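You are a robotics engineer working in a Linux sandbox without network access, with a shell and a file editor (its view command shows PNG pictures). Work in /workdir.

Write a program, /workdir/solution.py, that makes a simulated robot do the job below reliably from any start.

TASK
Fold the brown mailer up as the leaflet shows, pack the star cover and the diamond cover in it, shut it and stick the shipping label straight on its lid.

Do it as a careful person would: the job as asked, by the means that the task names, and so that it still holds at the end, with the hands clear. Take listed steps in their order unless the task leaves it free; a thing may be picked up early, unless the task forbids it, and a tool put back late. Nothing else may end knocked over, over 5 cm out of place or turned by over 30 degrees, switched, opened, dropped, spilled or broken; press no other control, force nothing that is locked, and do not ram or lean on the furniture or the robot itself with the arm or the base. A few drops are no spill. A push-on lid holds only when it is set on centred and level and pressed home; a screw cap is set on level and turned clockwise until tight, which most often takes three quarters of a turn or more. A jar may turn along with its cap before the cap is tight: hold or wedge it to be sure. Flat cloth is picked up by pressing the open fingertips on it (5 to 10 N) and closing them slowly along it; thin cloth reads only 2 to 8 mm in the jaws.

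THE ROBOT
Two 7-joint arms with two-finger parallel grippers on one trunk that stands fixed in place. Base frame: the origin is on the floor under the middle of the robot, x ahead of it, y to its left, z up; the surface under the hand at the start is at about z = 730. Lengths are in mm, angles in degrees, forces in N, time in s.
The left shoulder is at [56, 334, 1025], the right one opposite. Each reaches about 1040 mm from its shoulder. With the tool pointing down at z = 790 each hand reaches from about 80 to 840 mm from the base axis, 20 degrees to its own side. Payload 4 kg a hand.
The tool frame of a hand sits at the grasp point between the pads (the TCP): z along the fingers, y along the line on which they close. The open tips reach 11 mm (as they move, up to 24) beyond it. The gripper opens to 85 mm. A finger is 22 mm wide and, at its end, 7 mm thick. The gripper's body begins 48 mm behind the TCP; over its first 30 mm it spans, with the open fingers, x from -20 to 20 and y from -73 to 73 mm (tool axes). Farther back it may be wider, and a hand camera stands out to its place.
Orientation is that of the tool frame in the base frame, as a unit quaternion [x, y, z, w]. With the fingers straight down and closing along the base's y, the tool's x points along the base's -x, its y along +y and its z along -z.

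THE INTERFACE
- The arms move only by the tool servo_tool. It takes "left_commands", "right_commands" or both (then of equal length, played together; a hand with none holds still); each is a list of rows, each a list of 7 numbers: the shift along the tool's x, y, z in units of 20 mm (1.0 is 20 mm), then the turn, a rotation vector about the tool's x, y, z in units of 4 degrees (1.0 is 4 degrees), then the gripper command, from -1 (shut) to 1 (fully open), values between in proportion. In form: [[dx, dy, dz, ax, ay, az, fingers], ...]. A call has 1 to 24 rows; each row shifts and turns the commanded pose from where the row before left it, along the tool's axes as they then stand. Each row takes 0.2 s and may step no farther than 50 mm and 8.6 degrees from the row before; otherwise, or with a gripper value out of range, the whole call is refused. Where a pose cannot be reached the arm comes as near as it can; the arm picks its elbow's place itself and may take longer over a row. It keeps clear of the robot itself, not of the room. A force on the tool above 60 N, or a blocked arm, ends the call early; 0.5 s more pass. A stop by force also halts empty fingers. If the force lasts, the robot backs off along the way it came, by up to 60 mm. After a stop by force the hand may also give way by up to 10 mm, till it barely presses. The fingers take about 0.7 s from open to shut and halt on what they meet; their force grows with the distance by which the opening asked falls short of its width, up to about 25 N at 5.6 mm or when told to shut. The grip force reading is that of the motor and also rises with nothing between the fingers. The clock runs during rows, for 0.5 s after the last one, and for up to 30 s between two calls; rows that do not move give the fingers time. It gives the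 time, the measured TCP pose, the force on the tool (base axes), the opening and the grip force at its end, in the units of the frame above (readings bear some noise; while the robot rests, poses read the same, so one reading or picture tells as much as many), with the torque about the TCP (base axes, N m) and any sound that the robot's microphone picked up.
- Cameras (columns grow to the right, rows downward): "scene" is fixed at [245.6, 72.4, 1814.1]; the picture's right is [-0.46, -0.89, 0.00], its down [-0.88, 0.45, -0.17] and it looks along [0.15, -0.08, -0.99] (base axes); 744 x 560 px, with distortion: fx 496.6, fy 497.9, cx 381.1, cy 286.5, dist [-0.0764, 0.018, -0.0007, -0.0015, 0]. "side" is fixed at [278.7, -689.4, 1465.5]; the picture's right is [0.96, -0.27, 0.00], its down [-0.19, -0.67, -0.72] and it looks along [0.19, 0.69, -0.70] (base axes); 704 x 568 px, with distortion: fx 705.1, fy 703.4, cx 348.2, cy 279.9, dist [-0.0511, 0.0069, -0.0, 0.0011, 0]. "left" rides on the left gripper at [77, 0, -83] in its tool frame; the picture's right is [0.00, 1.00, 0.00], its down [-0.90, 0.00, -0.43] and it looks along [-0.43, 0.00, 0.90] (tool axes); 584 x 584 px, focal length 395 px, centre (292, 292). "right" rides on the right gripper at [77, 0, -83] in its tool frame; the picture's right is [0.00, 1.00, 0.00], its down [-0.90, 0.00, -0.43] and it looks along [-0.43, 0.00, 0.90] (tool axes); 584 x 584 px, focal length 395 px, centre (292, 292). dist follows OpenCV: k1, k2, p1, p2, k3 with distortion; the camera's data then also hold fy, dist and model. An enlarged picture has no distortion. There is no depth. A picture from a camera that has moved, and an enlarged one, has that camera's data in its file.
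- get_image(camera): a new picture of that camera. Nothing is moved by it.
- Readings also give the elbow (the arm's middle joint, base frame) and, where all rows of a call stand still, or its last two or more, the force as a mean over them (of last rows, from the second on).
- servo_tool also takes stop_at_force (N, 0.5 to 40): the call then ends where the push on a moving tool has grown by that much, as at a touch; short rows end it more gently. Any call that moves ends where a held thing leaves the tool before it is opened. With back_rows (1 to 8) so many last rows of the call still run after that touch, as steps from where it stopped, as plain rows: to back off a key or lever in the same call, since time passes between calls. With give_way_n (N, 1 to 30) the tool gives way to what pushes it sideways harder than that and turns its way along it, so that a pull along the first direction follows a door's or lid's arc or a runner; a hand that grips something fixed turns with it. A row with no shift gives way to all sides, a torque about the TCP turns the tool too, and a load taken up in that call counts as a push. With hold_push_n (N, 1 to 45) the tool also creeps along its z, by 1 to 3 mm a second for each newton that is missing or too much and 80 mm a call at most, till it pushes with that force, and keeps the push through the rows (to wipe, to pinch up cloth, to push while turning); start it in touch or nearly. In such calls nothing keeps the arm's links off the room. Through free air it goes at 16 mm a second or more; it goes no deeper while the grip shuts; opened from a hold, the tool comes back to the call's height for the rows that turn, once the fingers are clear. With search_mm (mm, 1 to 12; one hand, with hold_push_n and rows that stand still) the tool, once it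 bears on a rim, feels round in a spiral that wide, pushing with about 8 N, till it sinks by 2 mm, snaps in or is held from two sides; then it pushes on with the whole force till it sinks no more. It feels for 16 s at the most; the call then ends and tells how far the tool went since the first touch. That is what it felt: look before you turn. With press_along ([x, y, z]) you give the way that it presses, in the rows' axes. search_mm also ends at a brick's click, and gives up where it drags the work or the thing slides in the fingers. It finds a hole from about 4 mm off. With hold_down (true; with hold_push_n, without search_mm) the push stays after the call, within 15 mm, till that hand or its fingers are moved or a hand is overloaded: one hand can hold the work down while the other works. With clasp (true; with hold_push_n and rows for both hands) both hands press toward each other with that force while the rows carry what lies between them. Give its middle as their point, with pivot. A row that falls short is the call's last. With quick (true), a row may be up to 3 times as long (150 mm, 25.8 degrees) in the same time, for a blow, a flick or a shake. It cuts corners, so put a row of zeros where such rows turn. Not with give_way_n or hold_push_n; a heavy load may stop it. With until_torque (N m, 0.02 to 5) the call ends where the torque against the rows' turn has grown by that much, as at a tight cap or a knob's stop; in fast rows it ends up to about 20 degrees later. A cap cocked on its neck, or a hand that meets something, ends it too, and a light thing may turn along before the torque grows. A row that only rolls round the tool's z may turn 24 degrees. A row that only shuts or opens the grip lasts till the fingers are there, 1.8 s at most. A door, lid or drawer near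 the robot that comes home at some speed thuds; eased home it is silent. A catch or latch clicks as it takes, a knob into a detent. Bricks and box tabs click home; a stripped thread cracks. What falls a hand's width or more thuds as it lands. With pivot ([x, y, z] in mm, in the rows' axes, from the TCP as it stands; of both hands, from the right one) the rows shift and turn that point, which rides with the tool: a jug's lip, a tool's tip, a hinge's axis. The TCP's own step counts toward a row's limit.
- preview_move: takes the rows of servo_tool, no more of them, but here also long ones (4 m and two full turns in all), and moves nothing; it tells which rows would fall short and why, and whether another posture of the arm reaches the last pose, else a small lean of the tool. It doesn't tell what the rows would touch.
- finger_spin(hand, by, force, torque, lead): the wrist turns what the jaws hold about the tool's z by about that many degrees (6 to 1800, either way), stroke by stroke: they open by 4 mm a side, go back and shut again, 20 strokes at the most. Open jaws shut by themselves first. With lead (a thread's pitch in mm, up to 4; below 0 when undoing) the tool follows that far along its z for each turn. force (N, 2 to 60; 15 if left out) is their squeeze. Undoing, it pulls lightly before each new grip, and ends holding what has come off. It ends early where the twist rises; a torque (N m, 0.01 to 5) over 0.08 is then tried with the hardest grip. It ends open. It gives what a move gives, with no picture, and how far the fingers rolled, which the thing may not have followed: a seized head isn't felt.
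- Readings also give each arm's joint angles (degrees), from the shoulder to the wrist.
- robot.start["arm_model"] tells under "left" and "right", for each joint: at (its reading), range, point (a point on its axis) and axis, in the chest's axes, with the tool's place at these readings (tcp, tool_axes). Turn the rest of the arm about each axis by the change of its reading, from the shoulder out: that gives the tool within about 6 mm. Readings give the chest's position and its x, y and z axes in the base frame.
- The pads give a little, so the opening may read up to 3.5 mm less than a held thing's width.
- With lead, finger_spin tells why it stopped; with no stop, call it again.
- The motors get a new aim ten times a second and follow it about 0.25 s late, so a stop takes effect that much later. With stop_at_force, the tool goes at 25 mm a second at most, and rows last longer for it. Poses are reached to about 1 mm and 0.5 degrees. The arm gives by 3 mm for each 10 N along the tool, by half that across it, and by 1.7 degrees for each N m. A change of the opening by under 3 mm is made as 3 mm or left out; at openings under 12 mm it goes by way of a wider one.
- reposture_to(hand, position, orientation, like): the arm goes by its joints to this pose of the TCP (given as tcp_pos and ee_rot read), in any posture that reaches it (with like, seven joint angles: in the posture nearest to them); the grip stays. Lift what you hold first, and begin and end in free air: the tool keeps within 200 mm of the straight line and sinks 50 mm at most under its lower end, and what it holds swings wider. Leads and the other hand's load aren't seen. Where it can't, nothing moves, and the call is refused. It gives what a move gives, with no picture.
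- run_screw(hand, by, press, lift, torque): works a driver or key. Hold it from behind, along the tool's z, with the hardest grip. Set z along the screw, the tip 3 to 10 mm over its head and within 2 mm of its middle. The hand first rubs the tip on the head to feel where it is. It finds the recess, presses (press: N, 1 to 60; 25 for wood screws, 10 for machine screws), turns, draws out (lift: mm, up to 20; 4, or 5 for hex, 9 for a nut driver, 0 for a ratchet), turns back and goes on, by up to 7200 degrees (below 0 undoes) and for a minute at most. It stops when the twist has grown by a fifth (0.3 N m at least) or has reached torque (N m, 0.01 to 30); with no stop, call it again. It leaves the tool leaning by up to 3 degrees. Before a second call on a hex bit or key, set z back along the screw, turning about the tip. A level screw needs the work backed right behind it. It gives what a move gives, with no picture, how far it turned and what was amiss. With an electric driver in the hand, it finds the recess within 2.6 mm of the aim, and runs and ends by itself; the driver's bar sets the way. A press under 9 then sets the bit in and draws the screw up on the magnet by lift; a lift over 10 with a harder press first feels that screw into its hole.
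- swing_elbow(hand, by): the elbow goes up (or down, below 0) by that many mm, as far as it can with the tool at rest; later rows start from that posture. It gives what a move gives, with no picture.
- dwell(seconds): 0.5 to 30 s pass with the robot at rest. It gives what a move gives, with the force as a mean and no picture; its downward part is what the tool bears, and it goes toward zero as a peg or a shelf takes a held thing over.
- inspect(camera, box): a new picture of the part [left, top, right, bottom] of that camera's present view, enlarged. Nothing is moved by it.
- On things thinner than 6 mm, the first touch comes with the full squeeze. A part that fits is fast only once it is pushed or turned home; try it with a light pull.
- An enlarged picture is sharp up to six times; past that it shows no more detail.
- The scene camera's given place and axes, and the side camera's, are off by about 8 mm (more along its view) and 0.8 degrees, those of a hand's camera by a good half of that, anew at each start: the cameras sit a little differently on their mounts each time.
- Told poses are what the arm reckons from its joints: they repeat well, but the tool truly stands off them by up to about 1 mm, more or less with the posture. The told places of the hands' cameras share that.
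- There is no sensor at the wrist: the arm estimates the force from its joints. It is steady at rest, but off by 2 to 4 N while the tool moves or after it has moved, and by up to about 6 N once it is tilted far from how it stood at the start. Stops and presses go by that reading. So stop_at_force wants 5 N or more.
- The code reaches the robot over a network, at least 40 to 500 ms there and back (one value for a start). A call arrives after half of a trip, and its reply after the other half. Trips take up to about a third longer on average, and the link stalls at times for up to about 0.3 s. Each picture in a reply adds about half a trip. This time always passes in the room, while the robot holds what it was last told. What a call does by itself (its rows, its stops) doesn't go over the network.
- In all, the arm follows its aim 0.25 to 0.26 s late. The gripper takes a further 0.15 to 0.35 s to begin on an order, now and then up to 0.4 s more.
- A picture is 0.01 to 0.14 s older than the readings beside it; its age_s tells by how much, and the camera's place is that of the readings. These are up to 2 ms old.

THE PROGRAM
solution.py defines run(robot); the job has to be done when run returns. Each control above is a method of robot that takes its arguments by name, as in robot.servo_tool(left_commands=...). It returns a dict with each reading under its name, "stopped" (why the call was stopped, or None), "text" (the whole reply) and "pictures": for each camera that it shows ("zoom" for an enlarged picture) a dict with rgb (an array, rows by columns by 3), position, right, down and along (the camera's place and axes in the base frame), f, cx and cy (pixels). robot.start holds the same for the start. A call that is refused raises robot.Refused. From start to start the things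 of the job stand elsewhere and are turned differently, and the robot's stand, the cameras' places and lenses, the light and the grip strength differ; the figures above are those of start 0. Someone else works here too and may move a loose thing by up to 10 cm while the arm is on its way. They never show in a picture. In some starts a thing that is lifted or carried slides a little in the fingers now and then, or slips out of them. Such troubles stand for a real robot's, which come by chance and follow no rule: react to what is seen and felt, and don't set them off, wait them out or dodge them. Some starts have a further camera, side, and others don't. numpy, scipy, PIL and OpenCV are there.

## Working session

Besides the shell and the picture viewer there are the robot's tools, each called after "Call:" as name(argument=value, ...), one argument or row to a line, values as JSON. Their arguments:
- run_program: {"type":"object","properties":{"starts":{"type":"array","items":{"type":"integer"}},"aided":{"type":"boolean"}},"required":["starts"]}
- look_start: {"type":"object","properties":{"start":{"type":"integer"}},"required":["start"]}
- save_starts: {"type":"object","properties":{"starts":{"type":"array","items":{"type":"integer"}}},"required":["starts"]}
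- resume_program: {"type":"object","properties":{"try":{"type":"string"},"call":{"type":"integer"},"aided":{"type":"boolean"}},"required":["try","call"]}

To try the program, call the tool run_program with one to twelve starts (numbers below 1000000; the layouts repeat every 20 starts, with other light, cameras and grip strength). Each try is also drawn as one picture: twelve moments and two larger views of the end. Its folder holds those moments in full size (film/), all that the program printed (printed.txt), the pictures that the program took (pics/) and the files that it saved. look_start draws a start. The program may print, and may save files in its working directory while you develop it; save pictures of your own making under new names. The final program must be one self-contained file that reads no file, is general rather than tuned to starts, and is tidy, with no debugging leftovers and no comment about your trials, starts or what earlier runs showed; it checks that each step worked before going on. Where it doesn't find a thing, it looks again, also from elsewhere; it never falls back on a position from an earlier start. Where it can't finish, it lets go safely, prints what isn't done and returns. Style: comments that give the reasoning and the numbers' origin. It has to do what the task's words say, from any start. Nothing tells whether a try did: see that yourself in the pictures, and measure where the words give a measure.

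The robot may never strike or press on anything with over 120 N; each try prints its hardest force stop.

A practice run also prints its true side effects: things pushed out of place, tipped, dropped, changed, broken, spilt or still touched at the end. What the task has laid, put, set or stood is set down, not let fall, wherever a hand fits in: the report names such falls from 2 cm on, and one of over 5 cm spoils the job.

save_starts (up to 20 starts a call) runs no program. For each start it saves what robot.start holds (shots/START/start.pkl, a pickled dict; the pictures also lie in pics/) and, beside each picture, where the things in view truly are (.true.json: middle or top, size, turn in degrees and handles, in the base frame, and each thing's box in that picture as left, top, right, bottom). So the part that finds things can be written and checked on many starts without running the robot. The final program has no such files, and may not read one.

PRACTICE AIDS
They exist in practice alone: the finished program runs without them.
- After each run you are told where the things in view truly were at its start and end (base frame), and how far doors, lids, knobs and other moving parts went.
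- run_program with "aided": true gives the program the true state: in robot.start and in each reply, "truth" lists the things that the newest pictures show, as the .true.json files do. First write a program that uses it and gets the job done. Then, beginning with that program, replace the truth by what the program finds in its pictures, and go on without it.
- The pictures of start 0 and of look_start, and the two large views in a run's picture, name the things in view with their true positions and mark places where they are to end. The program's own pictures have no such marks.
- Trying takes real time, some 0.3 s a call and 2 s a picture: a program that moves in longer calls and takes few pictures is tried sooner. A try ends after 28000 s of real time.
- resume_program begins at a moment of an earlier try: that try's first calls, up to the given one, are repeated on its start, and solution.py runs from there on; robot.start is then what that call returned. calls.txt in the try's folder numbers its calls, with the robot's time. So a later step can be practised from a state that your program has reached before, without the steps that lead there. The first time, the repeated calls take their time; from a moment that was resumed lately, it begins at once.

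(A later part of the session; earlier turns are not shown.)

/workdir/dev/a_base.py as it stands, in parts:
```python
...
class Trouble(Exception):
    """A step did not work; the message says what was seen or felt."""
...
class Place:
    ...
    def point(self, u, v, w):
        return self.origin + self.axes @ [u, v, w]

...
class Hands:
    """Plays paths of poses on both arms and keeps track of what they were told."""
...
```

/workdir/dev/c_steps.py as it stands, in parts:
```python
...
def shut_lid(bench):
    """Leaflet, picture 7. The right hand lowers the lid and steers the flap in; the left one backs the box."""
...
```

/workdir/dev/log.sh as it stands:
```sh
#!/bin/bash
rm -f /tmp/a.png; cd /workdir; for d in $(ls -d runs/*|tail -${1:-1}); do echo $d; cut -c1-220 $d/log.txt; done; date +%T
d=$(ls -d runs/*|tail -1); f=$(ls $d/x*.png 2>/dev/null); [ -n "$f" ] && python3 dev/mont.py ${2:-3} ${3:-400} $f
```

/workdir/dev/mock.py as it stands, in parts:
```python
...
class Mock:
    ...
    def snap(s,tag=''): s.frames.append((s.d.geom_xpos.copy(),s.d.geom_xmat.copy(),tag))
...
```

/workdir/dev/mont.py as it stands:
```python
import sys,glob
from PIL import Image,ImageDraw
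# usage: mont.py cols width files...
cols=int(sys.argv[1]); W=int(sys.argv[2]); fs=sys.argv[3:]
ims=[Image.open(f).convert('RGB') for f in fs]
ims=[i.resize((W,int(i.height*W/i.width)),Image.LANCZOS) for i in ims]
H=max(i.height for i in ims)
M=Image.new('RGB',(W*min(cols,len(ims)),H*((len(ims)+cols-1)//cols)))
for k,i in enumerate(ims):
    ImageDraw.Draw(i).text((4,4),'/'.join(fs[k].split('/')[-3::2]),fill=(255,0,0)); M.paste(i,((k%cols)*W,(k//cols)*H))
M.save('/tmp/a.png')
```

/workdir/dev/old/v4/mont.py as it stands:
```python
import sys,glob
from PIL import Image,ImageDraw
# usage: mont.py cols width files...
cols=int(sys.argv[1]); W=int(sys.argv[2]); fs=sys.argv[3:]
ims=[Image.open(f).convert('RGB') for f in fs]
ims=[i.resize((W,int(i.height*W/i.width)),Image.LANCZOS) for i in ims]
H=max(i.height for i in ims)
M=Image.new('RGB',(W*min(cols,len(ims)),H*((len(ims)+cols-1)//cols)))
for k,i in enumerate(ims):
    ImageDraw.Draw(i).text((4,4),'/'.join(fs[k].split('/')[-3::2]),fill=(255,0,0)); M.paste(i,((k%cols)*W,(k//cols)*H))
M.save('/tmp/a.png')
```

```bash
cd /workdir
for s in 5 10 17; do echo "#### $s"; awk '/=== pack the first/{p=1} /=== shut/{p=0} p' runs/052_start$s/log.txt | cut -c1-190; done
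```

```text
#### 5
=== pack the first cover 
[220 516s] hover_over_cover:3 l:d1,0,1 F-1,1,0 w0.0  
   SEE 221 covers star [-1.2  0.8] 0.5 diam [-2.3 -0.1] 0.0
[222 518s] hover_over_cover:8 l:d0,0,0 F-1,1,-1 w72.0  
   SEE 223 covers star [-3.3  1.2] 0.5
[224 521s] pack_cover:15 l:d2,-1,3 F0,1,6 w73.9 D=(483,233,756)-90t18 
[225 523s] pack_cover:16 l:d2,-2,10 F-2,0,22 w52.0 S=(401,169,751)-99t6 D=(483,237,748)-90 
  stopped: row 3 (left hand): the held thing left the tool; the commanded p
[227 526s] pack_cover:19 l:d0,1,0 F0,1,0 w47.2 S=(400,173,748)-100 
PRINT Trying to pack the first cover: the cover is not in the fingers
[228 529s] let_go:5 l:d0,0,0 F0,1,0 w75.2 r:d0,0,0 F3,2,-2 w57.9  
[229 531s] let_go:10 r:d0,0,0 F2,2,-3 w57.9  
[230 534s] let_go:10 l:d0,-1,-1 F-2,1,-1 w75.2  
=== pack the first cover again
[231 538s] stand_back:4 l:d1,0,-1 F-2,4,1 w75.2 r:d0,0,0 F3,2,-2 w57.9  
   SEE 234 ag 0.99 err [ 0.3 -1.4] 0.0 lw=91/96
[235 544s] hover_over_cover:3 l:d-1,0,0 F-2,2,0 w0.0  
   SEE 236 covers star [-0.9  1.1] 0.1 diam [-2.3  0.9] 0.0
[237 546s] hover_over_cover:8 l:d0,0,-1 F-1,1,1 w72.3  
   SEE 238 covers star [-2.9  1.4] -0.3
[239 549s] pack_cover:15 l:d1,1,4 F0,4,13 w75.2  
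[240 552s] pack_cover:16 l:d2,-1,9 F-2,2,25 w53.6 S=(400,173,749)-100t2 D=(484,235,748)-93 
  stopped: row 3 (left hand): the held thing left the tool; the commanded p
[242 554s] pack_cover:19 l:d0,0,1 F-1,2,2 w48.0 S=(400,176,748)-101 
PRINT Trying to pack the first cover: the cover is not in the fingers
[243 556s] let_go:5 l:d0,0,0 F-1,2,2 w76.8 r:d0,0,0 F3,1,-3 w85.1  
[244 559s] let_go:10 r:d0,1,0 F2,2,-2 w85.1  
[245 562s] let_go:10 l:d0,-1,-1 F0,1,0 w76.8  
PRINT Not done: pack the first cover, pack the second cover, shut the lid, peel off the label, stick on the label
#### 10
=== pack the first cover 
[204 403s] hover_over_cover:3 l:d0,0,-1 F0,-1,0 w0.0  
   SEE 205 covers star [-1.5 -0.9] 0.0 diam [-0.5 -1.9] 0.0
[206 405s] hover_over_cover:8 l:d-1,0,-1 F1,0,-1 w72.0  
   SEE 207 covers star [-1.5  0.1] 0.0
[208 407s] pack_cover:15 l:d-1,0,-1 F2,-1,0 w72.0  
[209 409s] pack_cover:16 l:d-1,0,-1 F2,-2,-1 w54.1 S=(477,248,749)-90 
[210 410s] pack_cover:19 l:d-1,-1,0 F1,0,-1 w54.1 S=(477,248,849)-90 
  ! 211 heard: thud
[211 413s] approach:4 l:d-1,-1,-1 F1,1,0 w48.4 S=(437,184,748)0 
   SEE 214 ag 0.94 err [ 0.2 -0.4] -0.3
PRINT Trying to pack the first cover: the cover is not in the fingers
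[215 416s] let_go:5 l:d0,0,0 F1,1,0 w76.4 r:d0,0,0 F1,0,1 w58.0  
[216 418s] let_go:10 r:d0,0,0 F0,0,-1 w58.0  
[217 421s] let_go:10 l:d0,1,0 F1,-1,-1 w76.4  
=== pack the first cover again
[218 423s] stand_back:4 l:d0,1,0 F-1,2,-1 w76.4 r:d-1,1,0 F0,-1,1 w58.0  
   SEE 221 ag 0.96 err [ 0.3 -0.1] -0.3
[222 428s] hover_over_cover:3 l:d0,0,0 F2,-1,-2 w0.0  
   SEE 223 covers star [-1.5 -0.9] 0.0 diam [ 0.5 -1.9] 0.0
[225 437s] hover_over_cover:8 l:d0,0,0 F2,1,0 w72.0  
   SEE 226 covers star [-1.5 -0.9] 0.0
[227 439s] pack_cover:15 l:d-1,0,0 F1,0,0 w72.0  
[228 441s] pack_cover:16 l:d-1,0,0 F1,0,1 w54.3 S=(435,184,748)0 
  stopped: row 4 (left hand): the held thing left the tool; the commanded p
[230 444s] pack_cover:19 l:d0,0,0 F2,-1,-1 w47.3  
PRINT Trying to pack the first cover: the cover is not in the fingers
[231 446s] let_go:5 l:d0,0,0 F2,-1,-1 w75.1 r:d0,0,0 F0,0,1 w85.3  
[232 448s] let_go:10 r:d-1,0,-1 F0,0,-1 w85.3  
[233 450s] let_go:10 l:d0,0,0 F1,0,-1 w75.1  
PRINT Not done: pack the first cover, pack the second cover, shut the lid, peel off the label, stick on the label
#### 17
=== pack the first cover 
[215 441s] hover_over_cover:3 l:d1,-1,1 F1,2,-1 w0.0  
   SEE 216 covers star [-0.1  3.7] 0.0 diam [0.9 2.7] 0.0
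[217 443s] hover_over_cover:8 l:d0,0,0 F-1,2,-1 w72.0  
   SEE 218 covers star [-0.1  1.7] 0.0
[219 445s] pack_cover:15 l:d0,1,0 F3,1,0 w72.0  
[220 447s] pack_cover:16 l:d0,0,0 F3,-1,-1 w54.1 S=(422,353,749)-90 
[221 449s] pack_cover:19 l:d0,0,0 F0,1,-2 w54.1 S=(422,353,849)-90 
[222 452s] approach:4 l:d1,0,-1 F0,1,-3 w54.1 S=(438,287,834)-1t1 
   SEE 225 ag 0.95 err [-0.2 -1.3] -0.2 rwt=99/93
[226 456s] pack_cover:23 l:d-1,0,-2 F0,2,-2 w54.1 S=(483,76,800)-1t1 
[227 458s] pack_cover:26 l:d-1,0,-1 F0,0,4 w54.1 S=(483,76,760)-1t1 
[228 460s] pack_cover:27 l:d-1,0,-2 F0,1,1 w60.2 M=(487,76,740)-91 S=(484,76,751)-1 
[229 463s] pack_cover:28 l:d0,0,-2 F1,1,-1 w60.2  
[230 466s] stand_back:4 l:d1,0,-1 F-2,-1,0 w60.2 r:d1,0,0 F0,0,-1 w30.1  
   SEE 233 ag 0.98 err [-0.6 -0.6] -0.5 rwt=100/93
--- step 10 ends at call 233, real 1094s q -68,88,-92,94,34,70,73 -56,85,-89,107,39,47,58
=== pack the second cover 
[234 471s] hover_over_cover:3 l:d0,-1,0 F0,1,0 w0.0  
   SEE 235 covers diam [-0.1  2.7] 0.0
[236 473s] hover_over_cover:8 l:d-1,0,0 F1,0,0 w72.0  
   SEE 237 covers diam [0.9 1.7] 0.0
[238 475s] pack_cover:15 l:d-1,-2,5 F-2,-2,13 w73.9 D=(442,392,748)-89 
[239 477s] pack_cover:16 l:d2,-6,8 F3,-8,18 w52.5 D=(445,408,748)-89 
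[240 478s] pack_cover:19 l:d-1,0,0 F0,1,-2 w48.3 D=(442,416,748)-88 
PRINT Trying to pack the second cover: the cover is not in the fingers
[241 480s] let_go:5 l:d0,0,0 F0,1,-2 w76.8 r:d0,0,0 F-1,0,0 w58.2  
[242 483s] let_go:10 r:d0,0,-1 F0,2,0 w58.2  
[243 485s] let_go:10 l:d0,0,0 F0,1,-2 w76.8  
=== pack the second cover again
[244 489s] stand_back:4 l:d0,0,0 F-4,0,2 w76.8 r:d0,-1,0 F-1,2,0 w58.2  
   SEE 247 ag 0.98 err [-0.6 -0.8] -0.5 rwt=99/93
[248 495s] hover_over_cover:3 l:d0,0,0 F2,1,-2 w0.0  
   SEE 249 covers diam [0.9 2.7] -2.0
[250 497s] hover_over_cover:8 l:d-1,0,-1 F2,0,0 w72.0  
   SEE 251 covers diam [1.9 0.7] -2.0
[252 499s] pack_cover:15 l:d0,0,-1 F0,0,1 w72.0  
[253 501s] pack_cover:16 l:d-1,0,0 F0,0,1 w54.7 D=(442,417,748)-88 
[254 503s] pack_cover:19 l:d-1,0,0 F-1,1,-2 w54.7 D=(442,417,848)-88 
[255 506s] approach:4 l:d0,0,-1 F0,1,-1 w54.7 D=(441,287,834)0 
   SEE 258 ag 0.95 err [-0.6 -1.3] -0.5 rwt=99/93
[259 510s] pack_cover:23 l:d-1,0,-1 F1,1,1 w54.7 D=(485,75,800)0 
[260 512s] pack_cover:26 l:d0,1,-1 F2,2,2 w54.7 D=(486,76,771)0 
[261 513s] pack_cover:27 l:d0,1,-1 F2,1,1 w60.5 M=(488,76,740)-91 S=(485,76,751)-1 D=(486,76,770)0 
[262 516s] pack_cover:28 l:d0,0,-1 F1,1,-2 w60.5  
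[263 519s] stand_back:4 l:d0,0,-1 F-2,-1,1 w60.5 r:d0,0,0 F-1,2,0 w58.2  
   SEE 266 ag 0.98 err [-0.7 -0.8] -0.4 rwt=100/93
--- step 11 ends at call 266, real 1161s q -67,94,-99,94,41,74,68 -55,85,-89,107,39,47,58
```

```bash
cd /workdir; echo "### 1"; awk '/=== fold the front/{p=1} p' runs/052_start1/log.txt | cut -c1-230; for s in 0 12; do echo "#### $s"; awk '/=== shut/{p=1} /=== peel/{p=0} p' runs/052_start$s/log.txt | cut -c1-190; done
```

```text
### 1
=== fold the front and back walls 
[23 31s] slide_blank:15 l:d1,1,0 F0,1,0 w0.0 r:d0,0,-1 F1,-2,-1 w0.0 M=(463,69,740)-90 B=(582,68,734)-90 
[24 34s] stand_back:4 l:d0,0,1 F-1,-2,1 w0.0 r:d0,0,1 F0,-3,2 w0.0  
   SEE 27 ag 0.97 err [-0.7  0.2] 0.6
[28 39s] approach:4 l:d0,0,0 F-1,0,0 w49.6 r:d-1,-1,-1 F-1,-1,-1 w64.4  
   SEE 31 ag 0.95 err [-0.5  0.2] 0.6
[32 43s] raise_front_wall:17 l:d0,0,9 F-3,2,23 w50.8 r:d-1,-1,-1 F0,-2,-1 w64.4  
[33 47s] raise_front_wall:18 l:d1,0,9 F-2,1,23 w50.8 r:d-2,0,-2 F-5,0,0 w64.7 fw=70 M=(464,69,740)-89 L=(524,-267,814)-90 
[34 50s] raise_front_wall:20 l:d1,0,9 F-2,0,22 w50.8 r:d1,0,-1 F1,-1,0 w2.9 fw=74 M=(464,69,741)-89 
[35 52s] raise_front_wall:21 l:d0,0,0 F-2,-2,0 w49.6 M=(462,69,741)-90 
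[36 56s] get_under_back_wall:6 r:d0,0,2 F3,-2,11 w3.2 fw=137 lfe=-2 rfe=-2 M=(448,55,740)-88 
  ! 37 left hand out of reach, : row 9 (row 9: joint 6 at its end ; short by 10.0 mm and 0.0 degrees)
[37 58s] get_under_back_wall:8 l:d0,0,0 F-3,-1,2 w0.0 r:d0,0,0 F3,-2,10 w3.2 lfe=-4 rfe=-4 M=(448,55,740)-89 
[39 69s] get_under_back_wall:11 r:d-2,0,-4 F-2,0,-1 w2.9 fw=58 lfe=-1 rfe=-1 M=(502,94,804)-90t14 L=(523,-267,814)-90 
[40 70s] get_under_back_wall:13 l:d0,2,-1 F-3,3,1 w0.0 lbe=2 M=(501,77,803)-95t12 
  ! 41 right hand out of reach, : row 13 (row 13: joint 4 at its end ; short by 4.0 mm and 4.0 degrees)
[41 74s] get_under_back_wall:14 l:d0,0,0 F2,2,-2 w0.0 r:d0,0,0 F-3,-2,12 w3.2 bw=32 fw=143 lbe=20 lfe=-11 lw=-18 rfe=-11 M=(500,84,761)-90t20 
[42 76s] get_under_back_wall:16 l:d-3,-3,1 F-4,-1,2 w0.0 r:d3,1,-1 F0,-1,8 w3.2 bw=13 fw=96 lbe=15 lfe=-1 low=2 rfe=-3 M=(505,83,754)-91t13 L=(524,-267,814)-90 
[43 79s] get_under_back_wall:19 r:d3,1,-1 F0,0,-2 w40.0 fw=83 lbe=9 lw=-15 rfe=-1 M=(504,82,758)-90t9 
[44 80s] get_under_back_wall:20 r:d3,-2,-6 F0,0,0 w40.0  
[45 85s] fold_walls:13 r:d0,-1,11 F-10,-10,32 w85.5 bw=46 fw=80 lbe=15 M=(510,81,740)-92 
   SEE 48 ag 0.82 err [-1.2 -0. ] 0.2 lbe=0/15 lw=0/-14
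[49 89s] fold_walls:18 l:d9,1,16 F16,3,16 w0.0 r:d0,0,11 F-11,-7,30 w86.4 bw=144 lbe=-18 lw=-11 low=0 l=-40 M=(510,82,740)-92 
  ! 51 left hand out of reach, : row 14 (row 14: joint 6 at its end ; short by 31.0 mm and 0.0 degrees)
[51 104s] fold_walls:21 l:d0,0,0 F-3,-2,0 w0.0 r:d0,0,0 F-10,-6,30 w86.4 bw=83 lbe=-14 lw=-14 M=(509,82,740)-92 L=(523,-267,814)-90 
PRINT Trying to fold the front and back walls: left hand out of reach, approached as far as the arm can: row 14 (row 14: joint 6 at its end (1 is at the shoulder); short by 31.0 mm and 0.0 degrees)
[52 106s] let_go:5 l:d0,0,0 F-4,-2,2 w28.4 r:d0,0,0 F-10,-6,30 w86.4 M=(510,82,740)-92 
  ! 53 left hand out of reach, : row 1 (row 1: joint 6 at its end ; short by 6.0 mm and 0.0 degrees)
  ! 54 left hand out of reach, : row 1 (row 1: joint 6 at its end ; short by 8.0 mm and 0.0 degrees)
  ! 55 left hand out of reach, : row 1 (row 1: joint 6 at its end ; short by 8.0 mm and 0.0 degrees)
  ! 56 left hand out of reach, : row 1 (row 1: joint 6 at its end ; short by 8.0 mm and 0.0 degrees)
  ! 57 left hand out of reach, : row 1 (row 1: joint 6 at its end ; short by 7.0 mm and 0.0 degrees)
  ! 58 left hand out of reach, : row 1 (row 1: joint 6 at its end ; short by 9.0 mm and 0.0 degrees)
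  ! 59 left hand out of reach, : row 1 (row 1: joint 6 at its end ; short by 9.0 mm and 0.0 degrees)
  ! 60 left hand out of reach, : row 1 (row 1: joint 6 at its end ; short by 9.0 mm and 0.0 degrees)
  ! 61 left hand out of reach, : row 1 (row 1: joint 6 at its end ; short by 8.0 mm and 0.0 degrees)
  ! 62 left hand out of reach, : row 1 (row 1: joint 6 at its end ; short by 8.0 mm and 0.0 degrees)
  ! 63 left hand out of reach, : row 1 (row 1: joint 6 at its end ; short by 8.0 mm and 0.0 degrees)
[63 117s] let_go:10 l:d0,0,0 F-3,-2,1 w28.4 r:d0,0,0 F-9,-5,30 w86.4 S=(526,358,748)-90 L=(524,-267,814)-90 
=== fold the front and back walls again
[64 121s] stand_back:4 l:d0,0,0 F-2,-2,2 w28.4 r:d1,-5,-23 F-1,-1,2 w85.3 rbe=-14 M=(506,72,740)-92 Fe=(561,-267,776)-90 
[65 123s] stand_back:10 r:d0,1,1 F0,-1,1 w85.3 bw=81 l=-22 
  reposture 66 right
[67 140s] stand_back:12 r:d-1,1,0 F-1,-1,3 w85.3  
   SEE 70 ag 0.71 err [-1.2 -0.3] 0.7 fw=80 bw=67 l=-1 lw=0/-14 rbe=0/-14
[71 143s] approach:4 l:d-2,-1,0 F-3,-2,2 w0.0  
   SEE 74 ag 0.67 err [-1.2 -0.8] 0.7 lbe=0/-14 lw=0/-14 rbe=0/-14
  ! 75 left hand out of reach, : row 1 (row 1: joint 6 at its end ; short by 12.0 mm and 0.0 degrees)
  ! 76 left hand out of reach, : row 2 (row 2: joint 6 at its end ; short by 25.0 mm and 1.0 degrees)
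[76 147s] fold_walls:12 l:d0,0,0 F-4,-2,1 w0.0  
PRINT Trying to fold the front and back walls: left hand out of reach, approached as far as the arm can: row 2 (row 2: joint 6 at its end (1 is at the shoulder); short by 25.0 mm and 1.0 degrees)
[77 149s] let_go:5 l:d0,0,0 F-4,-2,1 w28.1 r:d0,0,0 F0,-2,2 w85.3  
[78 152s] let_go:10 r:d0,0,-1 F2,-2,2 w85.3  
  ! 79 left hand out of reach, : row 1 (row 1: joint 6 at its end ; short by 6.0 mm and 0.0 degrees)
  ! 80 left hand out of reach, : row 1 (row 1: joint 6 at its end ; short by 8.0 mm and 0.0 degrees)
  ! 81 left hand out of reach, : row 1 (row 1: joint 6 at its end ; short by 8.0 mm and 0.0 degrees)
  ! 82 left hand out of reach, : row 1 (row 1: joint 6 at its end ; short by 8.0 mm and 0.0 degrees)
  ! 83 left hand out of reach, : row 1 (row 1: joint 6 at its end ; short by 7.0 mm and 0.0 degrees)
  ! 84 left hand out of reach, : row 1 (row 1: joint 6 at its end ; short by 9.0 mm and 0.0 degrees)
  ! 85 left hand out of reach, : row 1 (row 1: joint 6 at its end ; short by 9.0 mm and 0.0 degrees)
  ! 86 left hand out of reach, : row 1 (row 1: joint 6 at its end ; short by 9.0 mm and 0.0 degrees)
  ! 87 left hand out of reach, : row 1 (row 1: joint 6 at its end ; short by 9.0 mm and 0.0 degrees)
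  ! 88 left hand out of reach, : row 1 (row 1: joint 6 at its end ; short by 8.0 mm and 0.0 degrees)
  ! 89 left hand out of reach, : row 1 (row 1: joint 6 at its end ; short by 8.0 mm and 1.0 degrees)
[89 162s] let_go:10 l:d0,0,0 F-4,-1,1 w28.1  
PRINT Not done: fold the front and back walls, fold the left ears, fold the right ears, fold the right side, fold the left side, fold the left wing, fold the right wing, fold the tuck flap, pack the first cover, pack the second co
#### 0
=== shut the lid 
[260 573s] approach:4 r:d-1,-1,1 F0,0,0 w39.9  
   SEE 263 ag 1.00 err [0.8 1. ] -0.1 lfe=83/90
[265 583s] shut_lid:32 r:d-1,-1,2 F2,-1,3 w21.9 bw=91 l=25 tf=69 
[266 588s] shut_lid:33 l:d1,-1,0 F0,2,0 w0.0  
[267 590s] shut_lid:37 r:d-3,1,3 F-1,2,5 w74.1 l=35 tf=82 M=(492,34,740)-92 S=(490,37,751)-1 D=(492,37,770)-2 
[268 592s] shut_lid:40 l:d5,1,1 F6,1,0 w0.0 r:d-3,-1,3 F-2,1,5 w74.1 tf=103 M=(489,34,740)-91 S=(487,37,751)-1 D=(489,37,770)-1 
[269 595s] shut_lid:42 r:d-3,-1,2 F-4,0,4 w74.1 l=53 M=(488,34,740)-91 S=(487,37,751)0 
[270 599s] shut_lid:47 r:d-2,-1,1 F-1,2,5 w66.9 l=72 tf=77 M=(487,34,740)-90 S=(486,37,751)0 D=(488,37,770)-1 
  stopped: row 1 (right hand): the held thing left the tool; the commanded 
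[273 607s] shut_lid:51 l:d0,0,0 F0,2,0 w0.0 l=85 tf=59 M=(485,34,740)-90 S=(485,37,751)0 D=(487,36,770)-1 
[274 610s] shut_lid:52 l:d0,0,0 F0,2,1 w0.0 r:d0,0,0 F0,1,1 w60.0 l=52 
[275 612s] stand_back:4 l:d0,0,0 F2,0,3 w0.0 r:d0,0,0 F0,3,0 w60.0  
   SEE 278 ag 1.00 err [1.3 1.1] -0.6 l=52 tf=57
PRINT Trying to shut the lid: the lid stands at 52 degrees
[279 618s] let_go:5 l:d0,0,0 F1,1,2 w27.9 r:d0,0,0 F1,3,0 w85.2  
[280 620s] let_go:10 l:d0,0,0 F0,0,2 w27.9  
[281 623s] let_go:10 r:d0,0,0 F0,3,0 w85.2  
=== shut the lid again
[282 624s] stand_back:4 l:d0,-1,-1 F0,0,2 w27.9 r:d0,0,-1 F0,2,0 w85.2  
   SEE 285 ag 1.00 err [1.2 1.1] -0.6 l=52 tf=57
[286 630s] approach:4 r:d1,0,0 F-1,1,0 w40.5  
   SEE 289 ag 1.00 err [0.7 1.1] -0.7 lfe=84/90
[291 640s] shut_lid:32 r:d0,1,1 F0,1,1 w22.5  
[292 644s] shut_lid:33 l:d1,1,0 F1,2,1 w0.0  
[293 647s] shut_lid:37 r:d1,0,0 F1,1,1 w64.8 M=(486,34,740)-90 D=(488,36,770)-1 
[294 650s] shut_lid:40 l:d5,2,1 F9,1,2 w0.0 r:d-3,1,1 F-5,0,2 w44.1 l=54 tf=116 M=(486,35,740)-89 S=(485,38,751)1 D=(488,37,770)0 
[295 652s] shut_lid:42 r:d-3,1,1 F-3,1,1 w43.5 l=73 tf=120 M=(485,35,740)-89 D=(487,38,770)0 
[296 656s] shut_lid:47 r:d3,0,4 F2,0,7 w61.2 l=91 tf=88 M=(481,34,740)-89 S=(481,37,751)1 D=(483,37,770)0 
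[298 663s] shut_lid:51 l:d1,0,0 F0,3,0 w0.0  
[299 666s] shut_lid:52 l:d1,0,0 F2,2,-1 w0.0 r:d0,0,0 F1,0,0 w59.7  
[300 669s] stand_back:4 l:d0,1,-1 F1,0,2 w0.0 r:d-1,-1,0 F0,2,0 w59.7  
   SEE 303 ag 0.99 err [1.2 1.2] -0.6 l=85 tf=90
--- step 12 ends at call 303, real 1411s q -64,94,-100,97,43,70,63 -60,78,-81,106,24,46,75
#### 12
=== shut the lid 
[252 472s] approach:4 r:d0,0,1 F-3,-2,1 w40.0  
   SEE 255 ag 1.00 err [0.9 0.2] -0.1 rwt=99/85
[257 480s] shut_lid:32 r:d-3,-1,3 F-4,-1,3 w21.9 l=25 tf=66 
[258 486s] shut_lid:33 l:d-1,0,-1 F-2,-1,-1 w0.0  
[259 489s] shut_lid:37 r:d-3,-1,3 F-5,1,6 w68.9 l=39 tf=83 M=(494,90,740)-92 S=(492,87,751)-3 D=(495,90,770)-3 
[260 491s] shut_lid:40 l:d2,1,-1 F5,-2,0 w0.0 r:d-5,-1,3 F-7,0,6 w46.1 l=44 tf=122 M=(491,90,740)-91 S=(488,88,751)-2 D=(491,90,770)-2 
[261 493s] shut_lid:42 r:d-5,-1,2 F-9,-2,2 w46.1 l=64 M=(490,91,740)-91 
[262 496s] shut_lid:47 r:d-2,-1,3 F-4,1,4 w62.7 l=80 tf=69 M=(487,90,740)-91 S=(486,87,751)-1 D=(489,90,770)-2 
[264 503s] shut_lid:51 l:d-1,0,-2 F-2,-2,-1 w0.0 l=83 tf=67 
[265 505s] shut_lid:52 l:d-1,-1,-2 F-1,-1,0 w0.0 r:d-2,-1,2 F-4,-1,1 w60.0 l=50 
[266 507s] stand_back:4 l:d-1,-1,-1 F-3,-1,0 w0.0 r:d-1,-1,1 F-1,2,-1 w60.0  
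   SEE 269 ag 1.00 err [0.9 0.8] -0.1 l=50 tf=67 rwt=99/85
PRINT Trying to shut the lid: the lid stands at 50 degrees
[270 510s] let_go:5 l:d0,0,0 F-3,-1,0 w28.1 r:d0,0,0 F-1,2,0 w85.2  
[271 512s] let_go:10 l:d1,0,0 F-3,-1,0 w28.1  
[272 514s] let_go:10 r:d0,1,0 F-2,3,-1 w85.2  
=== shut the lid again
[273 516s] stand_back:4 l:d0,0,0 F-2,0,-1 w28.1 r:d0,0,0 F0,2,0 w85.2  
   SEE 276 ag 1.00 err [1.  0.9] -0.1 l=50 tf=67 rwt=99/85
[277 520s] approach:4 r:d0,0,-1 F-3,-1,1 w40.0  
   SEE 280 ag 0.99 err [0.9 0.9] -0.2 rwt=99/85
[282 528s] shut_lid:32 r:d-1,0,0 F-3,0,0 w21.9  
[283 533s] shut_lid:33 l:d1,0,1 F-1,-2,-1 w0.0  
[284 535s] shut_lid:37 r:d-1,-1,1 F-2,-1,2 w65.3  
[285 537s] shut_lid:40 l:d3,1,1 F4,-1,0 w0.0 r:d-3,0,1 F-6,0,2 w42.3 tf=119 M=(487,91,740)-90 S=(486,88,751)0 D=(489,90,770)-1 
[286 539s] shut_lid:42 r:d-3,1,1 F-7,-2,0 w42.3 l=70 M=(486,91,740)-90 D=(488,90,770)-1 
[287 542s] shut_lid:47 r:d2,0,4 F-1,-1,10 w61.5 l=91 tf=88 M=(483,90,740)-90 S=(483,87,751)0 D=(485,90,770)-1 
[289 549s] shut_lid:51 l:d0,0,0 F0,0,0 w0.0 r:d2,0,4 F-1,-1,9 w61.5  
[290 552s] shut_lid:52 l:d0,0,0 F0,-2,-2 w0.0 r:d-1,0,0 F-4,0,0 w60.9  
[291 555s] stand_back:4 l:d0,0,0 F-2,0,0 w0.0 r:d-1,1,0 F-1,3,-2 w60.9  
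   SEE 294 ag 0.99 err [1.  0.7] -0.1 l=85 tf=90 rwt=98/85
--- step 12 ends at call 294, real 1265s q -60,60,-51,92,-12,66,117 -53,86,-90,108,43,46,54
```

```bash
cd /workdir; for s in 2 6 8 9 17; do echo "#### $s"; awk '/=== shut/{p=1} /=== peel/{p=0} p' runs/052_start$s/log.txt | grep -E 'shut_lid:(32|33|37|40|42|47)|SEE' | sed -E 's/ [SD]=\([^ ]*//g' | cut -c1-150; done; for s in 0 12 2 6 8 9 17; do awk '/=== pack the second/{p=1} /=== shut/{p=0} p' runs/052_start$s/log.txt | grep -oE 'M=[^ ]*' | tail -1; done; echo "### 6"; awk '/=== fold the left wing/{p=1} /=== fold the right wing/{p=0} p' runs/052_start6/log.txt | cut -c1-190
```

```text
#### 2
   SEE 255 ag 0.99 err [0.6 0.5] 0.2 lw=89/95
[257 553s] shut_lid:32 r:d0,-1,2 F-1,1,3 w21.8 l=26 tf=64 
[258 557s] shut_lid:33 l:d0,0,0 F-2,1,-4 w0.0  
[259 560s] shut_lid:37 r:d0,0,1 F-2,0,4 w68.1 l=42 tf=81 M=(493,26,740)-90 
[260 562s] shut_lid:40 l:d4,1,0 F4,0,-4 w0.0 r:d-2,1,2 F-7,0,5 w42.5 l=50 tf=117 M=(490,27,740)-90 
[261 565s] shut_lid:42 r:d0,0,2 F-3,2,3 w42.9 l=64 tf=121 M=(488,26,740)-90 
[262 568s] shut_lid:47 r:d3,0,4 F0,-1,6 w61.0 l=91 tf=88 M=(484,26,740)-90 
   SEE 269 ag 0.99 err [ 0.8 -0.4] -0.2 l=85 tf=90
#### 6
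   SEE 275 ag 0.99 err [ 0.2 -0.1] 0.1 lbe=82/90 rw=88/96
[277 576s] shut_lid:32 r:d0,-1,1 F-2,-1,1 w22.0 l=27 tf=67 
[278 581s] shut_lid:33 l:d-1,0,-1 F2,0,0 w0.0  
[279 583s] shut_lid:37 r:d-2,0,1 F-4,0,3 w69.6 l=38 tf=87 M=(490,-90,740)-91 
[280 585s] shut_lid:40 l:d2,0,-1 F5,0,-1 w0.0 r:d-2,-1,1 F-3,-2,3 w49.9 l=44 tf=127 M=(486,-90,740)-91 
[281 588s] shut_lid:42 r:d-2,-1,0 F-6,-2,3 w47.3 l=67 tf=130 M=(485,-90,740)-90 
[282 591s] shut_lid:47 r:d-1,-1,0 F-1,-1,3 w62.9 l=84 tf=95 M=(484,-90,740)-90 
   SEE 289 ag 1.00 err [0.4 0.3] -0.8 l=84 tf=90 rw=88/96
#### 8
   SEE 244 ag 1.00 err [ 0.2 -0.8] 0.4 rw=89/96
[246 549s] shut_lid:32 r:d-1,0,2 F-2,0,4 w22.1 l=26 tf=67 
[247 554s] shut_lid:33 l:d-1,0,0 F1,0,3 w0.0  
[248 556s] shut_lid:37 r:d-2,0,2 F-1,0,4 w67.7 l=46 tf=71 M=(495,-49,740)-92 
[249 559s] shut_lid:40 l:d2,1,1 F7,0,4 w0.0 r:d-2,0,2 F-6,0,5 w42.7 l=49 tf=120 M=(491,-49,740)-91 
[250 562s] shut_lid:42 r:d-2,0,3 F-3,0,2 w42.7 l=63 tf=122 M=(489,-49,740)-91 
[251 565s] shut_lid:47 r:d1,-1,4 F0,-1,7 w61.2 l=91 tf=88 M=(486,-49,740)-91 
   SEE 258 ag 0.99 err [ 0.9 -1.3] 0.1 l=84 tf=90 rw=89/96
#### 9
   SEE 243 ag 0.99 err [ 0.3 -0.3] 0.6
[245 463s] shut_lid:32 r:d1,0,2 F2,0,3 w22.0 bw=91 l=26 tf=66 
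[246 468s] shut_lid:33 l:d-1,1,-1 F1,-1,1 w0.0  
[247 470s] shut_lid:37 r:d1,0,2 F-1,0,3 w67.2 l=45 tf=73 M=(492,-114,740)-90 
[249 474s] shut_lid:40 l:d3,2,0 F8,0,1 w0.0 r:d-1,0,0 F-4,1,4 w42.4 l=49 tf=121 M=(489,-113,740)-89 
[250 476s] shut_lid:42 r:d0,0,0 F1,2,5 w42.8 l=65 tf=123 M=(487,-114,740)-89 
[251 479s] shut_lid:47 r:d4,0,4 F3,0,11 w61.6 l=91 tf=88 M=(483,-115,740)-90 
   SEE 258 ag 0.99 err [ 0.4 -0.3] 0.3 l=93 tf=90
#### 17
   SEE 270 ag 0.98 err [-0.7 -0.7] -0.3 l=-9/-15
[272 532s] shut_lid:32 r:d0,1,1 F0,0,5 w22.4 l=26 tf=66 
[273 537s] shut_lid:33 l:d-1,0,-1 F-2,0,1 w0.0  
[274 540s] shut_lid:37 r:d-1,1,1 F-1,2,4 w65.3 l=46 tf=75 
[275 543s] shut_lid:40 l:d2,0,0 F2,0,3 w0.0 r:d-2,2,1 F-2,2,3 w43.2 l=44 tf=118 M=(484,77,740)-91 
[276 545s] shut_lid:42 r:d-1,1,1 F-5,4,4 w41.9 l=63 tf=124 M=(483,77,740)-91 
[277 548s] shut_lid:47 r:d2,1,3 F1,2,5 w61.4 l=91 tf=88 M=(481,77,740)-91 
   SEE 284 ag 0.99 err [-0.5 -1. ] -0.4 l=85 tf=90
M=(492,90,740)-92
M=(489,25,740)-91
M=(489,-90,740)-92
M=(493,-50,740)-92
M=(489,-114,740)-91
M=(488,76,740)-91
### 6
=== fold the left wing 
[138 294s] approach:4 r:d0,0,0 F-1,1,2 w30.4  
   SEE 141 ag 0.93 err [-0.6  0.3] -0.2 lw=0/-10
[142 296s] held_at:14 r:d1,0,-1 F-1,-2,1 w30.4  
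[143 298s] held_at:15 r:d1,0,-1 F-1,-2,1 w3.2 fw=90 M=(509,-95,741)-94 
[144 300s] held_at:18 r:d1,-1,1 F-2,-2,4 w2.9 M=(487,-93,741)-91 
[145 302s] fold_wing:19 l:d0,1,-1 F0,1,0 w70.5 M=(486,-93,740)-91 
[146 304s] fold_wing:20 l:d0,1,-1 F2,2,0 w2.9 bw=90 lw=1 M=(486,-93,741)-91t1 
[148 315s] fold_wing:22 l:d-1,-2,1 F-3,-1,2 w3.2 lw=118 l=-2 M=(486,-90,740)-90 
[149 319s] fold_wing:24 l:d0,0,1 F-1,-1,2 w2.9 lw=70 M=(486,-91,740)-90 
[150 321s] fold_wing:25 l:d0,0,1 F-1,0,-1 w24.1 lw=65 M=(486,-92,740)-90 
[151 326s] fold_wing:26 l:d0,0,-1 F0,2,1 w60.0 M=(486,-93,740)-90 
[152 330s] fold_wing:28 l:d3,6,0 F2,11,2 w51.9 r:d2,-4,0 F-2,-7,6 w3.2 lw=70 l=-5 M=(490,-99,741)-94 
[153 331s] fold_wing:29 l:d0,4,0 F-2,8,3 w51.9 r:d3,-4,1 F-1,-6,6 w3.5 M=(491,-100,740)-94 
  stopped: row 11 (left hand): the held thing left the tool; the commanded 
[156 340s] fold_wing:32 l:d-1,0,0 F2,0,-1 w40.0 lw=51 M=(486,-92,741)-90 
[157 343s] held_at:20 r:d0,0,0 F-2,0,1 w20.0 M=(485,-92,740)-90 
[158 345s] stand_back:4 l:d0,-1,0 F2,0,-1 w40.0 r:d0,0,0 F-2,0,0 w20.0  
   SEE 161 ag 1.00 err [0.9 0.5] -0.7 l=-10 lbe=83/90 lw=51/51
PRINT Trying to fold the left wing: the left wing stands at 51 degrees
[162 349s] let_go:5 l:d0,0,0 F1,1,0 w67.9 r:d0,0,0 F-2,0,0 w48.1  
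[163 351s] let_go:10 r:d0,-1,-1 F-1,-1,2 w48.1 l=-10 
[164 354s] let_go:10 l:d-1,0,1 F1,-1,-2 w67.9  
=== fold the left wing again
[165 355s] stand_back:4 l:d0,0,0 F1,0,0 w67.9 r:d0,1,-1 F-1,1,1 w48.1  
   SEE 168 ag 0.99 err [0.8 0.6] -0.7 l=-10 lbe=83/90 lw=50/51
[169 358s] approach:4 r:d0,0,1 F1,1,1 w29.9  
   SEE 172 ag 1.00 err [0.5 0.3] -0.7
[173 361s] held_at:14 r:d1,0,1 F0,1,1 w29.9  
[174 363s] held_at:15 r:d0,0,1 F0,2,1 w3.2 M=(486,-92,741)-91 
[175 364s] held_at:18 r:d1,0,3 F-1,0,3 w2.9 M=(486,-92,740)-90 
[176 368s] fold_wing:19 l:d0,1,0 F2,1,0 w70.8  
[177 370s] fold_wing:20 l:d-1,1,-1 F1,0,0 w2.9  
[179 378s] fold_wing:22 l:d-2,-1,0 F-3,-2,-1 w3.2 lw=118 l=0 M=(487,-90,740)-90 
[180 381s] fold_wing:24 l:d0,1,0 F0,0,2 w2.9 lw=70 M=(487,-91,740)-90 
[181 383s] fold_wing:25 l:d0,1,-1 F0,2,-1 w24.1 lw=68 
[182 388s] fold_wing:26 l:d0,1,-2 F1,1,0 w60.0 M=(486,-92,740)-90 
[183 391s] fold_wing:28 l:d0,2,-2 F2,4,-1 w31.3 lw=136 l=-2 M=(487,-93,741)-91t1 
[184 393s] fold_wing:29 l:d0,1,-1 F0,1,0 w12.8 lw=162 M=(486,-92,741)-90t1 
[186 402s] fold_wing:32 l:d0,0,-2 F0,0,0 w40.3 lw=94 M=(486,-91,740)-90 
[187 404s] held_at:20 r:d0,0,1 F-2,0,1 w20.0 M=(486,-92,740)-90 
[188 406s] stand_back:4 l:d1,0,-2 F1,-1,-1 w40.3 r:d0,0,0 F-2,-1,1 w20.0  
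   SEE 191 ag 1.00 err [0.2 0.5] -0.4 l=-9 lbe=83/90 lw=96/94
--- step 7 ends at call 191, real 922s q -53,92,-97,107,50,52,48 -69,75,-75,93,13,65,94
```

```bash
cd /workdir; ls runs/052_start0/pics | wc -l; ls runs/052_start0/pics | grep png | tail -60 | tr '\n' ' '; sed -n 260,275p runs/052_start0/calls.txt | cut -c1-200
```

```text
238
186_zoom.png 187_left.png 188_right.png 190_zoom.png 191_left.png 192_right.png 212_zoom.png 213_left.png 214_right.png 216_zoom.png 217_left.png 218_right.png 237_zoom.png 238_left.png 239_right.png 241_zoom.png 242_left.png 243_right.png 257_zoom.png 258_left.png 259_right.png 262_left.png 264_left.png 269_zoom.png 270_left.png 271_right.png 278_zoom.png 279_left.png 280_right.png 282_left.png 284_left.png 289_zoom.png 290_left.png 291_right.png 298_zoom.png 299_left.png 300_right.png 302_zoom.png 303_left.png 304_right.png 318_zoom.png 319_left.png 320_right.png 326_zoom.png 327_left.png 328_right.png 330_zoom.png 331_left.png 332_right.png 345_zoom.png 346_left.png 347_right.png 349_right.png 352_zoom.png 358_zoom.png 359_left.png 360_right.png 373_zoom.png 374_left.png 375_right.png 260 572.6 s servo_tool
261 573.0 s inspect
262 573.6 s get_image
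263 574.2 s get_image
264 580.2 s servo_tool
265 582.8 s servo_tool
266 587.5 s servo_tool
267 590.3 s servo_tool
268 592.5 s servo_tool
269 595.0 s servo_tool
270 599.3 s servo_tool
271 605.2 s dwell
272 605.9 s servo_tool
273 607.4 s servo_tool
274 609.7 s servo_tool
275 612.5 s servo_tool
```

```bash
cd /workdir/dev; head -1 ../runs/052_start0/stage11.txt
cat > x1.py <<'E'
def x(b):
    m=Hands.move
    def mv(s,**p):
        m(s,**p)
        if NC[0]==267:
            pt=b.box.point(0,-10,110)
            zoomsnap(b,'side',pt,150); zoomsnap(b,'scene',pt,150); snap(b,'left','right')
            raise Trouble('stop')
    Hands.move=mv
    shut_lid(b)
E
./gx.sh x1.py 052_start0 11
```

```text
CALL0=259
```

Call:
resume_program(
  try="052_start0",
  call=259,
  aided=true,
)

```text
start 0: the program ran to its end; ended at 591 s after 14 calls; force stops 0; side effects: po box flap is still touched; picture: runs/053_start0/film.png
truly, at the start (base frame, mm): brown mailer middle [464.0, -7.0, 740.0], turned -44.0 degrees; star cover middle [434.0, 310.0, 748.0], turned -90.0 degrees; brown mailer inside top [467.0, -5.0, 742.0], turned -44.0 degrees; diamond cover middle [435.0, 400.0, 748.0], turned -90.0 degrees; shipping label middle [424.0, -315.0, 814.0], turned -90.0 degrees; brown mailer right front ear middle [493.0, -158.0, 740.0], turned to -0.0 degrees (shut 90.0, open 0.0); label feeder middle [461.0, -315.0, 776.0], turned -90.0 degrees; brown mailer right wall top middle [586.0, -126.0, 740.0], turned to 0.0 degrees (shut 90.0, open 0.0); brown mailer right outer wall middle [561.0, -102.0, 740.0], turned to -0.0 degrees (shut 90.0, open 0.0); brown mailer right inner wall middle [610.0, -150.0, 740.0], turned to 0.0 degrees (shut 90.0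, open 0.0); brown mailer front wall middle [402.0, -71.0, 740.0], turned to 0.0 degrees (shut 90.0, open 0.0); brown mailer right back ear middle [615.0, -32.0, 740.0], turned to 0.0 degrees (shut 90.0, open 0.0); white work board middle [487.0, 19.0, 734.0], turned -90.0 degrees; brown mailer left lid wing middle [504.0, 200.0, 740.0], turned to 0.0 degrees (shut 90.0, open 0.0); brown mailer back wall middle [526.0, 56.0, 740.0], turned to -0.0 degrees (shut 90.0, open 0.0); brown mailer left back ear middle [435.0, 143.0, 740.0], turned to 0.0 degrees (shut 90.0, open 0.0)
truly, at the end (base frame, mm): brown mailer middle [488.0, 33.0, 740.0], turned -92.0 degrees; star cover middle [486.0, 36.0, 751.0], turned -2.0 degrees; diamond cover middle [488.0, 35.0, 770.0], turned -2.0 degrees; shipping label middle [424.0, -315.0, 814.0], turned -90.0 degrees; brown mailer tuck flap middle [467.0, 34.0, 902.0], turned to 67.5 degrees (shut 90.0, open 0.0); brown mailer back wall middle [545.0, 31.0, 772.0], turned to 91.2 degrees (shut 90.0, open 0.0); brown mailer lid middle [519.0, 32.0, 854.0], turned to 25.0 degrees (shut 90.0, open 0.0); white work board middle [487.0, 19.0, 734.0], turned -90.0 degrees; brown mailer left lid wing middle [501.0, 123.0, 844.0], turned to 94.4 degrees (shut 90.0, open 0.0); brown mailer left inner wall middle [491.0, 129.0, 772.0], turned to 86.5 degrees (shut 90.0, open 0.0); brown mailer left wall top middle [491.0, 133.0, 803.0], turned to 92.9 degrees (shut 90.0, open 0.0); brown mailer right lid wing middle [495.0, -57.0, 844.0], turned to 96.2 degrees (shut 90.0, open 0.0); brown mailer left outer wall middle [491.0, 136.0, 772.0], turned to 89.6 degrees (shut 90.0, open 0.0); brown mailer right inner wall middle [485.0, -63.0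, 772.0], turned to 86.5 degrees (shut 90.0, open 0.0); brown mailer right wall top middle [485.0, -67.0, 803.0], turned to 92.8 degrees (shut 90.0, open 0.0); brown mailer front wall middle [431.0, 35.0, 772.0], turned to 90.4 degrees (shut 90.0, open 0.0)
truly, parts that move: brown mailer right front ear turns from 90 (shut) to 0 (open) degrees: -0 at the start, -9.4 to 159.7 on the way, 89.5 at the end; brown mailer right wall top turns from 90 (shut) to 0 (open) degrees: 0 at the start, 0 to 94.3 on the way, 92.8 at the end; brown mailer right outer wall turns from 90 (shut) to 0 (open) degrees: -0 at the start, -0 to 90.3 on the way, 89.6 at the end; brown mailer right inner wall turns from 90 (shut) to 0 (open) degrees: 0 at the start, 0 to 109.1 on the way, 86.5 at the end; brown mailer front wall turns from 90 (shut) to 0 (open) degrees: 0 at the start, 0 to 142.3 on the way, 90.4 at the end; brown mailer right back ear turns from 90 (shut) to 0 (open) degrees: 0 at the start, -27.9 to 160.6 on the way, 89.5 at the end; brown mailer left lid wing turns from 90 (shut) to 0 (open) degrees: 0 at the start, -12 to 161.3 on the way, 94.4 at the end; brown mailer back wall turns from 90 (shut) to 0 (open) degrees: -0 at the start, -0 to 146.9 on the way, 91.2 at the end
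Traceback (most recent call last):
  File "solution.py", line 1582, in run
    try: x(b)
         ~^^^
  File "solution.py", line 1570, in x
    shut_lid(b)
    ~~~~~~~~^^^
  File "solution.py", line 1232, in shut_lid
    hands.move(left=[moved(backstop(-15, 60, FAST), box.axes @ [-130, 0, 40]), backstop(-15, 30, FAST),
    ~~~~~~~~~~^^^^^^^^^^^^^^^^^^^^^^^^^^^^^^^^^^^^^^^^^^^^^^^^^^^^^^^^^^^^^^^^^^^^^^^^^^^^^^^^^^^^^^^^^
  File "solution.py", line 1568, in mv
    raise Trouble('stop')
<run_path>.Trouble: stop
```

```bash
cd /workdir/dev
cat > x1.py <<'E'
def x(b):
    m=Hands.move
    def mv(s,**p):
        m(s,**p)
        if 'right' in p and len(p['right']) in (7,3):
            pt=b.box.point(0,-10,100)
            zoomsnap(b,'side',pt,130); snap(b,'right')
    Hands.move=mv
    shut_lid(b)
E
./gx.sh x1.py 052_start0 11
```

```text
(no output)
```

Call:
resume_program(
  try="052_start0",
  call=259,
  aided=true,
)

```text
start 0: the program ran to its end; ended at 614 s after 24 calls; force stops 0; side effects: none; picture: runs/054_start0/film.png
truly, at the start (base frame, mm): brown mailer middle [464.0, -7.0, 740.0], turned -44.0 degrees; star cover middle [434.0, 310.0, 748.0], turned -90.0 degrees; brown mailer inside top [467.0, -5.0, 742.0], turned -44.0 degrees; diamond cover middle [435.0, 400.0, 748.0], turned -90.0 degrees; shipping label middle [424.0, -315.0, 814.0], turned -90.0 degrees; brown mailer right front ear middle [493.0, -158.0, 740.0], turned to -0.0 degrees (shut 90.0, open 0.0); label feeder middle [461.0, -315.0, 776.0], turned -90.0 degrees; brown mailer right wall top middle [586.0, -126.0, 740.0], turned to 0.0 degrees (shut 90.0, open 0.0); brown mailer right outer wall middle [561.0, -102.0, 740.0], turned to -0.0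 degrees (shut 90.0, open 0.0); brown mailer right inner wall middle [610.0, -150.0, 740.0], turned to 0.0 degrees (shut 90.0, open 0.0); brown mailer front wall middle [402.0, -71.0, 740.0], turned to 0.0 degrees (shut 90.0, open 0.0); brown mailer right back ear middle [615.0, -32.0, 740.0], turned to 0.0 degrees (shut 90.0, open 0.0); white work board middle [487.0, 19.0, 734.0], turned -90.0 degrees; brown mailer left lid wing middle [504.0, 200.0, 740.0], turned to 0.0 degrees (shut 90.0, open 0.0); brown mailer back wall middle [526.0, 56.0, 740.0], turned to -0.0 degrees (shut 90.0, open 0.0); brown mailer left back ear middle [435.0, 143.0, 740.0], turned to 0.0 degrees (shut 90.0, open 0.0)
truly, at the end (base frame, mm): brown mailer middle [485.0, 34.0, 740.0], turned -91.0 degrees; star cover middle [485.0, 37.0, 751.0], turned -1.0 degrees; diamond cover middle [487.0, 36.0, 770.0], turned -2.0 degrees; shipping label middle [424.0, -315.0, 814.0], turned -90.0 degrees; brown mailer tuck flap middle [428.0, 35.0, 859.0], turned to 66.1 degrees (shut 90.0, open 0.0); brown mailer lid middle [497.0, 34.0, 838.0], turned to 50.8 degrees (shut 90.0, open 0.0); brown mailer right lid wing middle [481.0, -56.0, 820.0], turned to 95.7 degrees (shut 90.0, open 0.0); brown mailer back wall middle [542.0, 33.0, 772.0], turned to 91.2 degrees (shut 90.0, open 0.0); brown mailer left lid wing middle [484.0, 124.0, 820.0], turned to 94.3 degrees (shut 90.0, open 0.0); brown mailer front wall middle [427.0, 35.0, 772.0], turned to 89.8 degrees (shut 90.0, open 0.0); brown mailer right wall top middle [483.0, -66.0, 803.0], turned to 92.8 degrees (shut 90.0, open 0.0); brown mailer left wall top middle [486.0, 134.0, 803.0], turned to 92.9 degrees (shut 90.0, open 0.0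); brown mailer left inner wall middle [486.0, 130.0, 772.0], turned to 86.5 degrees (shut 90.0, open 0.0); brown mailer left outer wall middle [486.0, 138.0, 772.0], turned to 89.6 degrees (shut 90.0, open 0.0); brown mailer right front ear middle [451.0, -66.0, 771.0], turned to 89.5 degrees (shut 90.0, open 0.0); brown mailer right inner wall middle [483.0, -62.0, 772.0], turned to 86.6 degrees (shut 90.0, open 0.0)
truly, parts that move: brown mailer right front ear turns from 90 (shut) to 0 (open) degrees: -0 at the start, -0 to 89.5 on the way, 89.5 at the end; brown mailer right wall top turns from 90 (shut) to 0 (open) degrees: 0 at the start, 0 to 92.8 on the way, 92.8 at the end; brown mailer right outer wall turns from 90 (shut) to 0 (open) degrees: -0 at the start, -0 to 89.6 on the way, 89.6 at the end; brown mailer right inner wall turns from 90 (shut) to 0 (open) degrees: 0 at the start, 0 to 86.6 on the way, 86.6 at the end; brown mailer front wall turns from 90 (shut) to 0 (open) degrees: 0 at the start, 0 to 90.4 on the way, 89.8 at the end; brown mailer right back ear turns from 90 (shut) to 0 (open) degrees: 0 at the start, 0 to 89.5 on the way, 89.5 at the end; brown mailer left lid wing turns from 90 (shut) to 0 (open) degrees: 0 at the start, 0 to 94.4 on the way, 94.3 at the end; brown mailer back wall turns from 90 (shut) to 0 (open) degrees: -0 at the start, -0 to 91.2 on the way, 91.2 at the end
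```

```bash
cd /workdir/dev; ./log.sh 1 3 500 | sed -E 's/ [SD]=\([^ ]*//g'
```

```text
runs/054_start0
[261 573s] mv:1 r:d-1,-1,1 F0,0,-1 w39.9 lbe=90 lfe=90 liw=86 lw=94 low=90 lwt=93 l=-16 rbe=90 rw=96 rwt=93 tf=57 M=(488,33,740)-92 L=(424,-315,814)-90 
   SEE 264 ag 1.00 err [0.9 1. ] -0.1 lfe=83/90
[266 583s] mv:1 r:d-1,-1,2 F2,-1,4 w21.9 bw=91 fw=90 l=24 rfe=90 riw=86 row=90 tf=70 
[270 589s] mv:1 l:d0,0,1 F0,3,2 w0.0 B=(487,19,734)-90 
[271 592s] mv:1 r:d-3,0,3 F-1,1,6 w69.3 l=38 tf=84 M=(492,34,740)-92 
[274 596s] mv:1 l:d4,0,2 F6,2,0 w0.0 r:d-3,0,2 F-3,2,4 w57.3 l=40 tf=116 M=(488,34,740)-91 
[277 599s] mv:1 r:d-3,0,1 F-3,1,4 w56.7 l=60 M=(487,34,740)-91 
[280 604s] mv:1 r:d-1,0,2 F-1,1,5 w59.7 l=81 tf=68 M=(485,34,740)-91 
[282 611s] mv:1 l:d0,-1,1 F-1,2,1 w0.0 l=83 tf=66 
[283 614s] mv:1 l:d0,-1,1 F0,3,1 w0.0 r:d-1,-1,1 F1,0,-1 w60.3 l=51 
01:40:46
```

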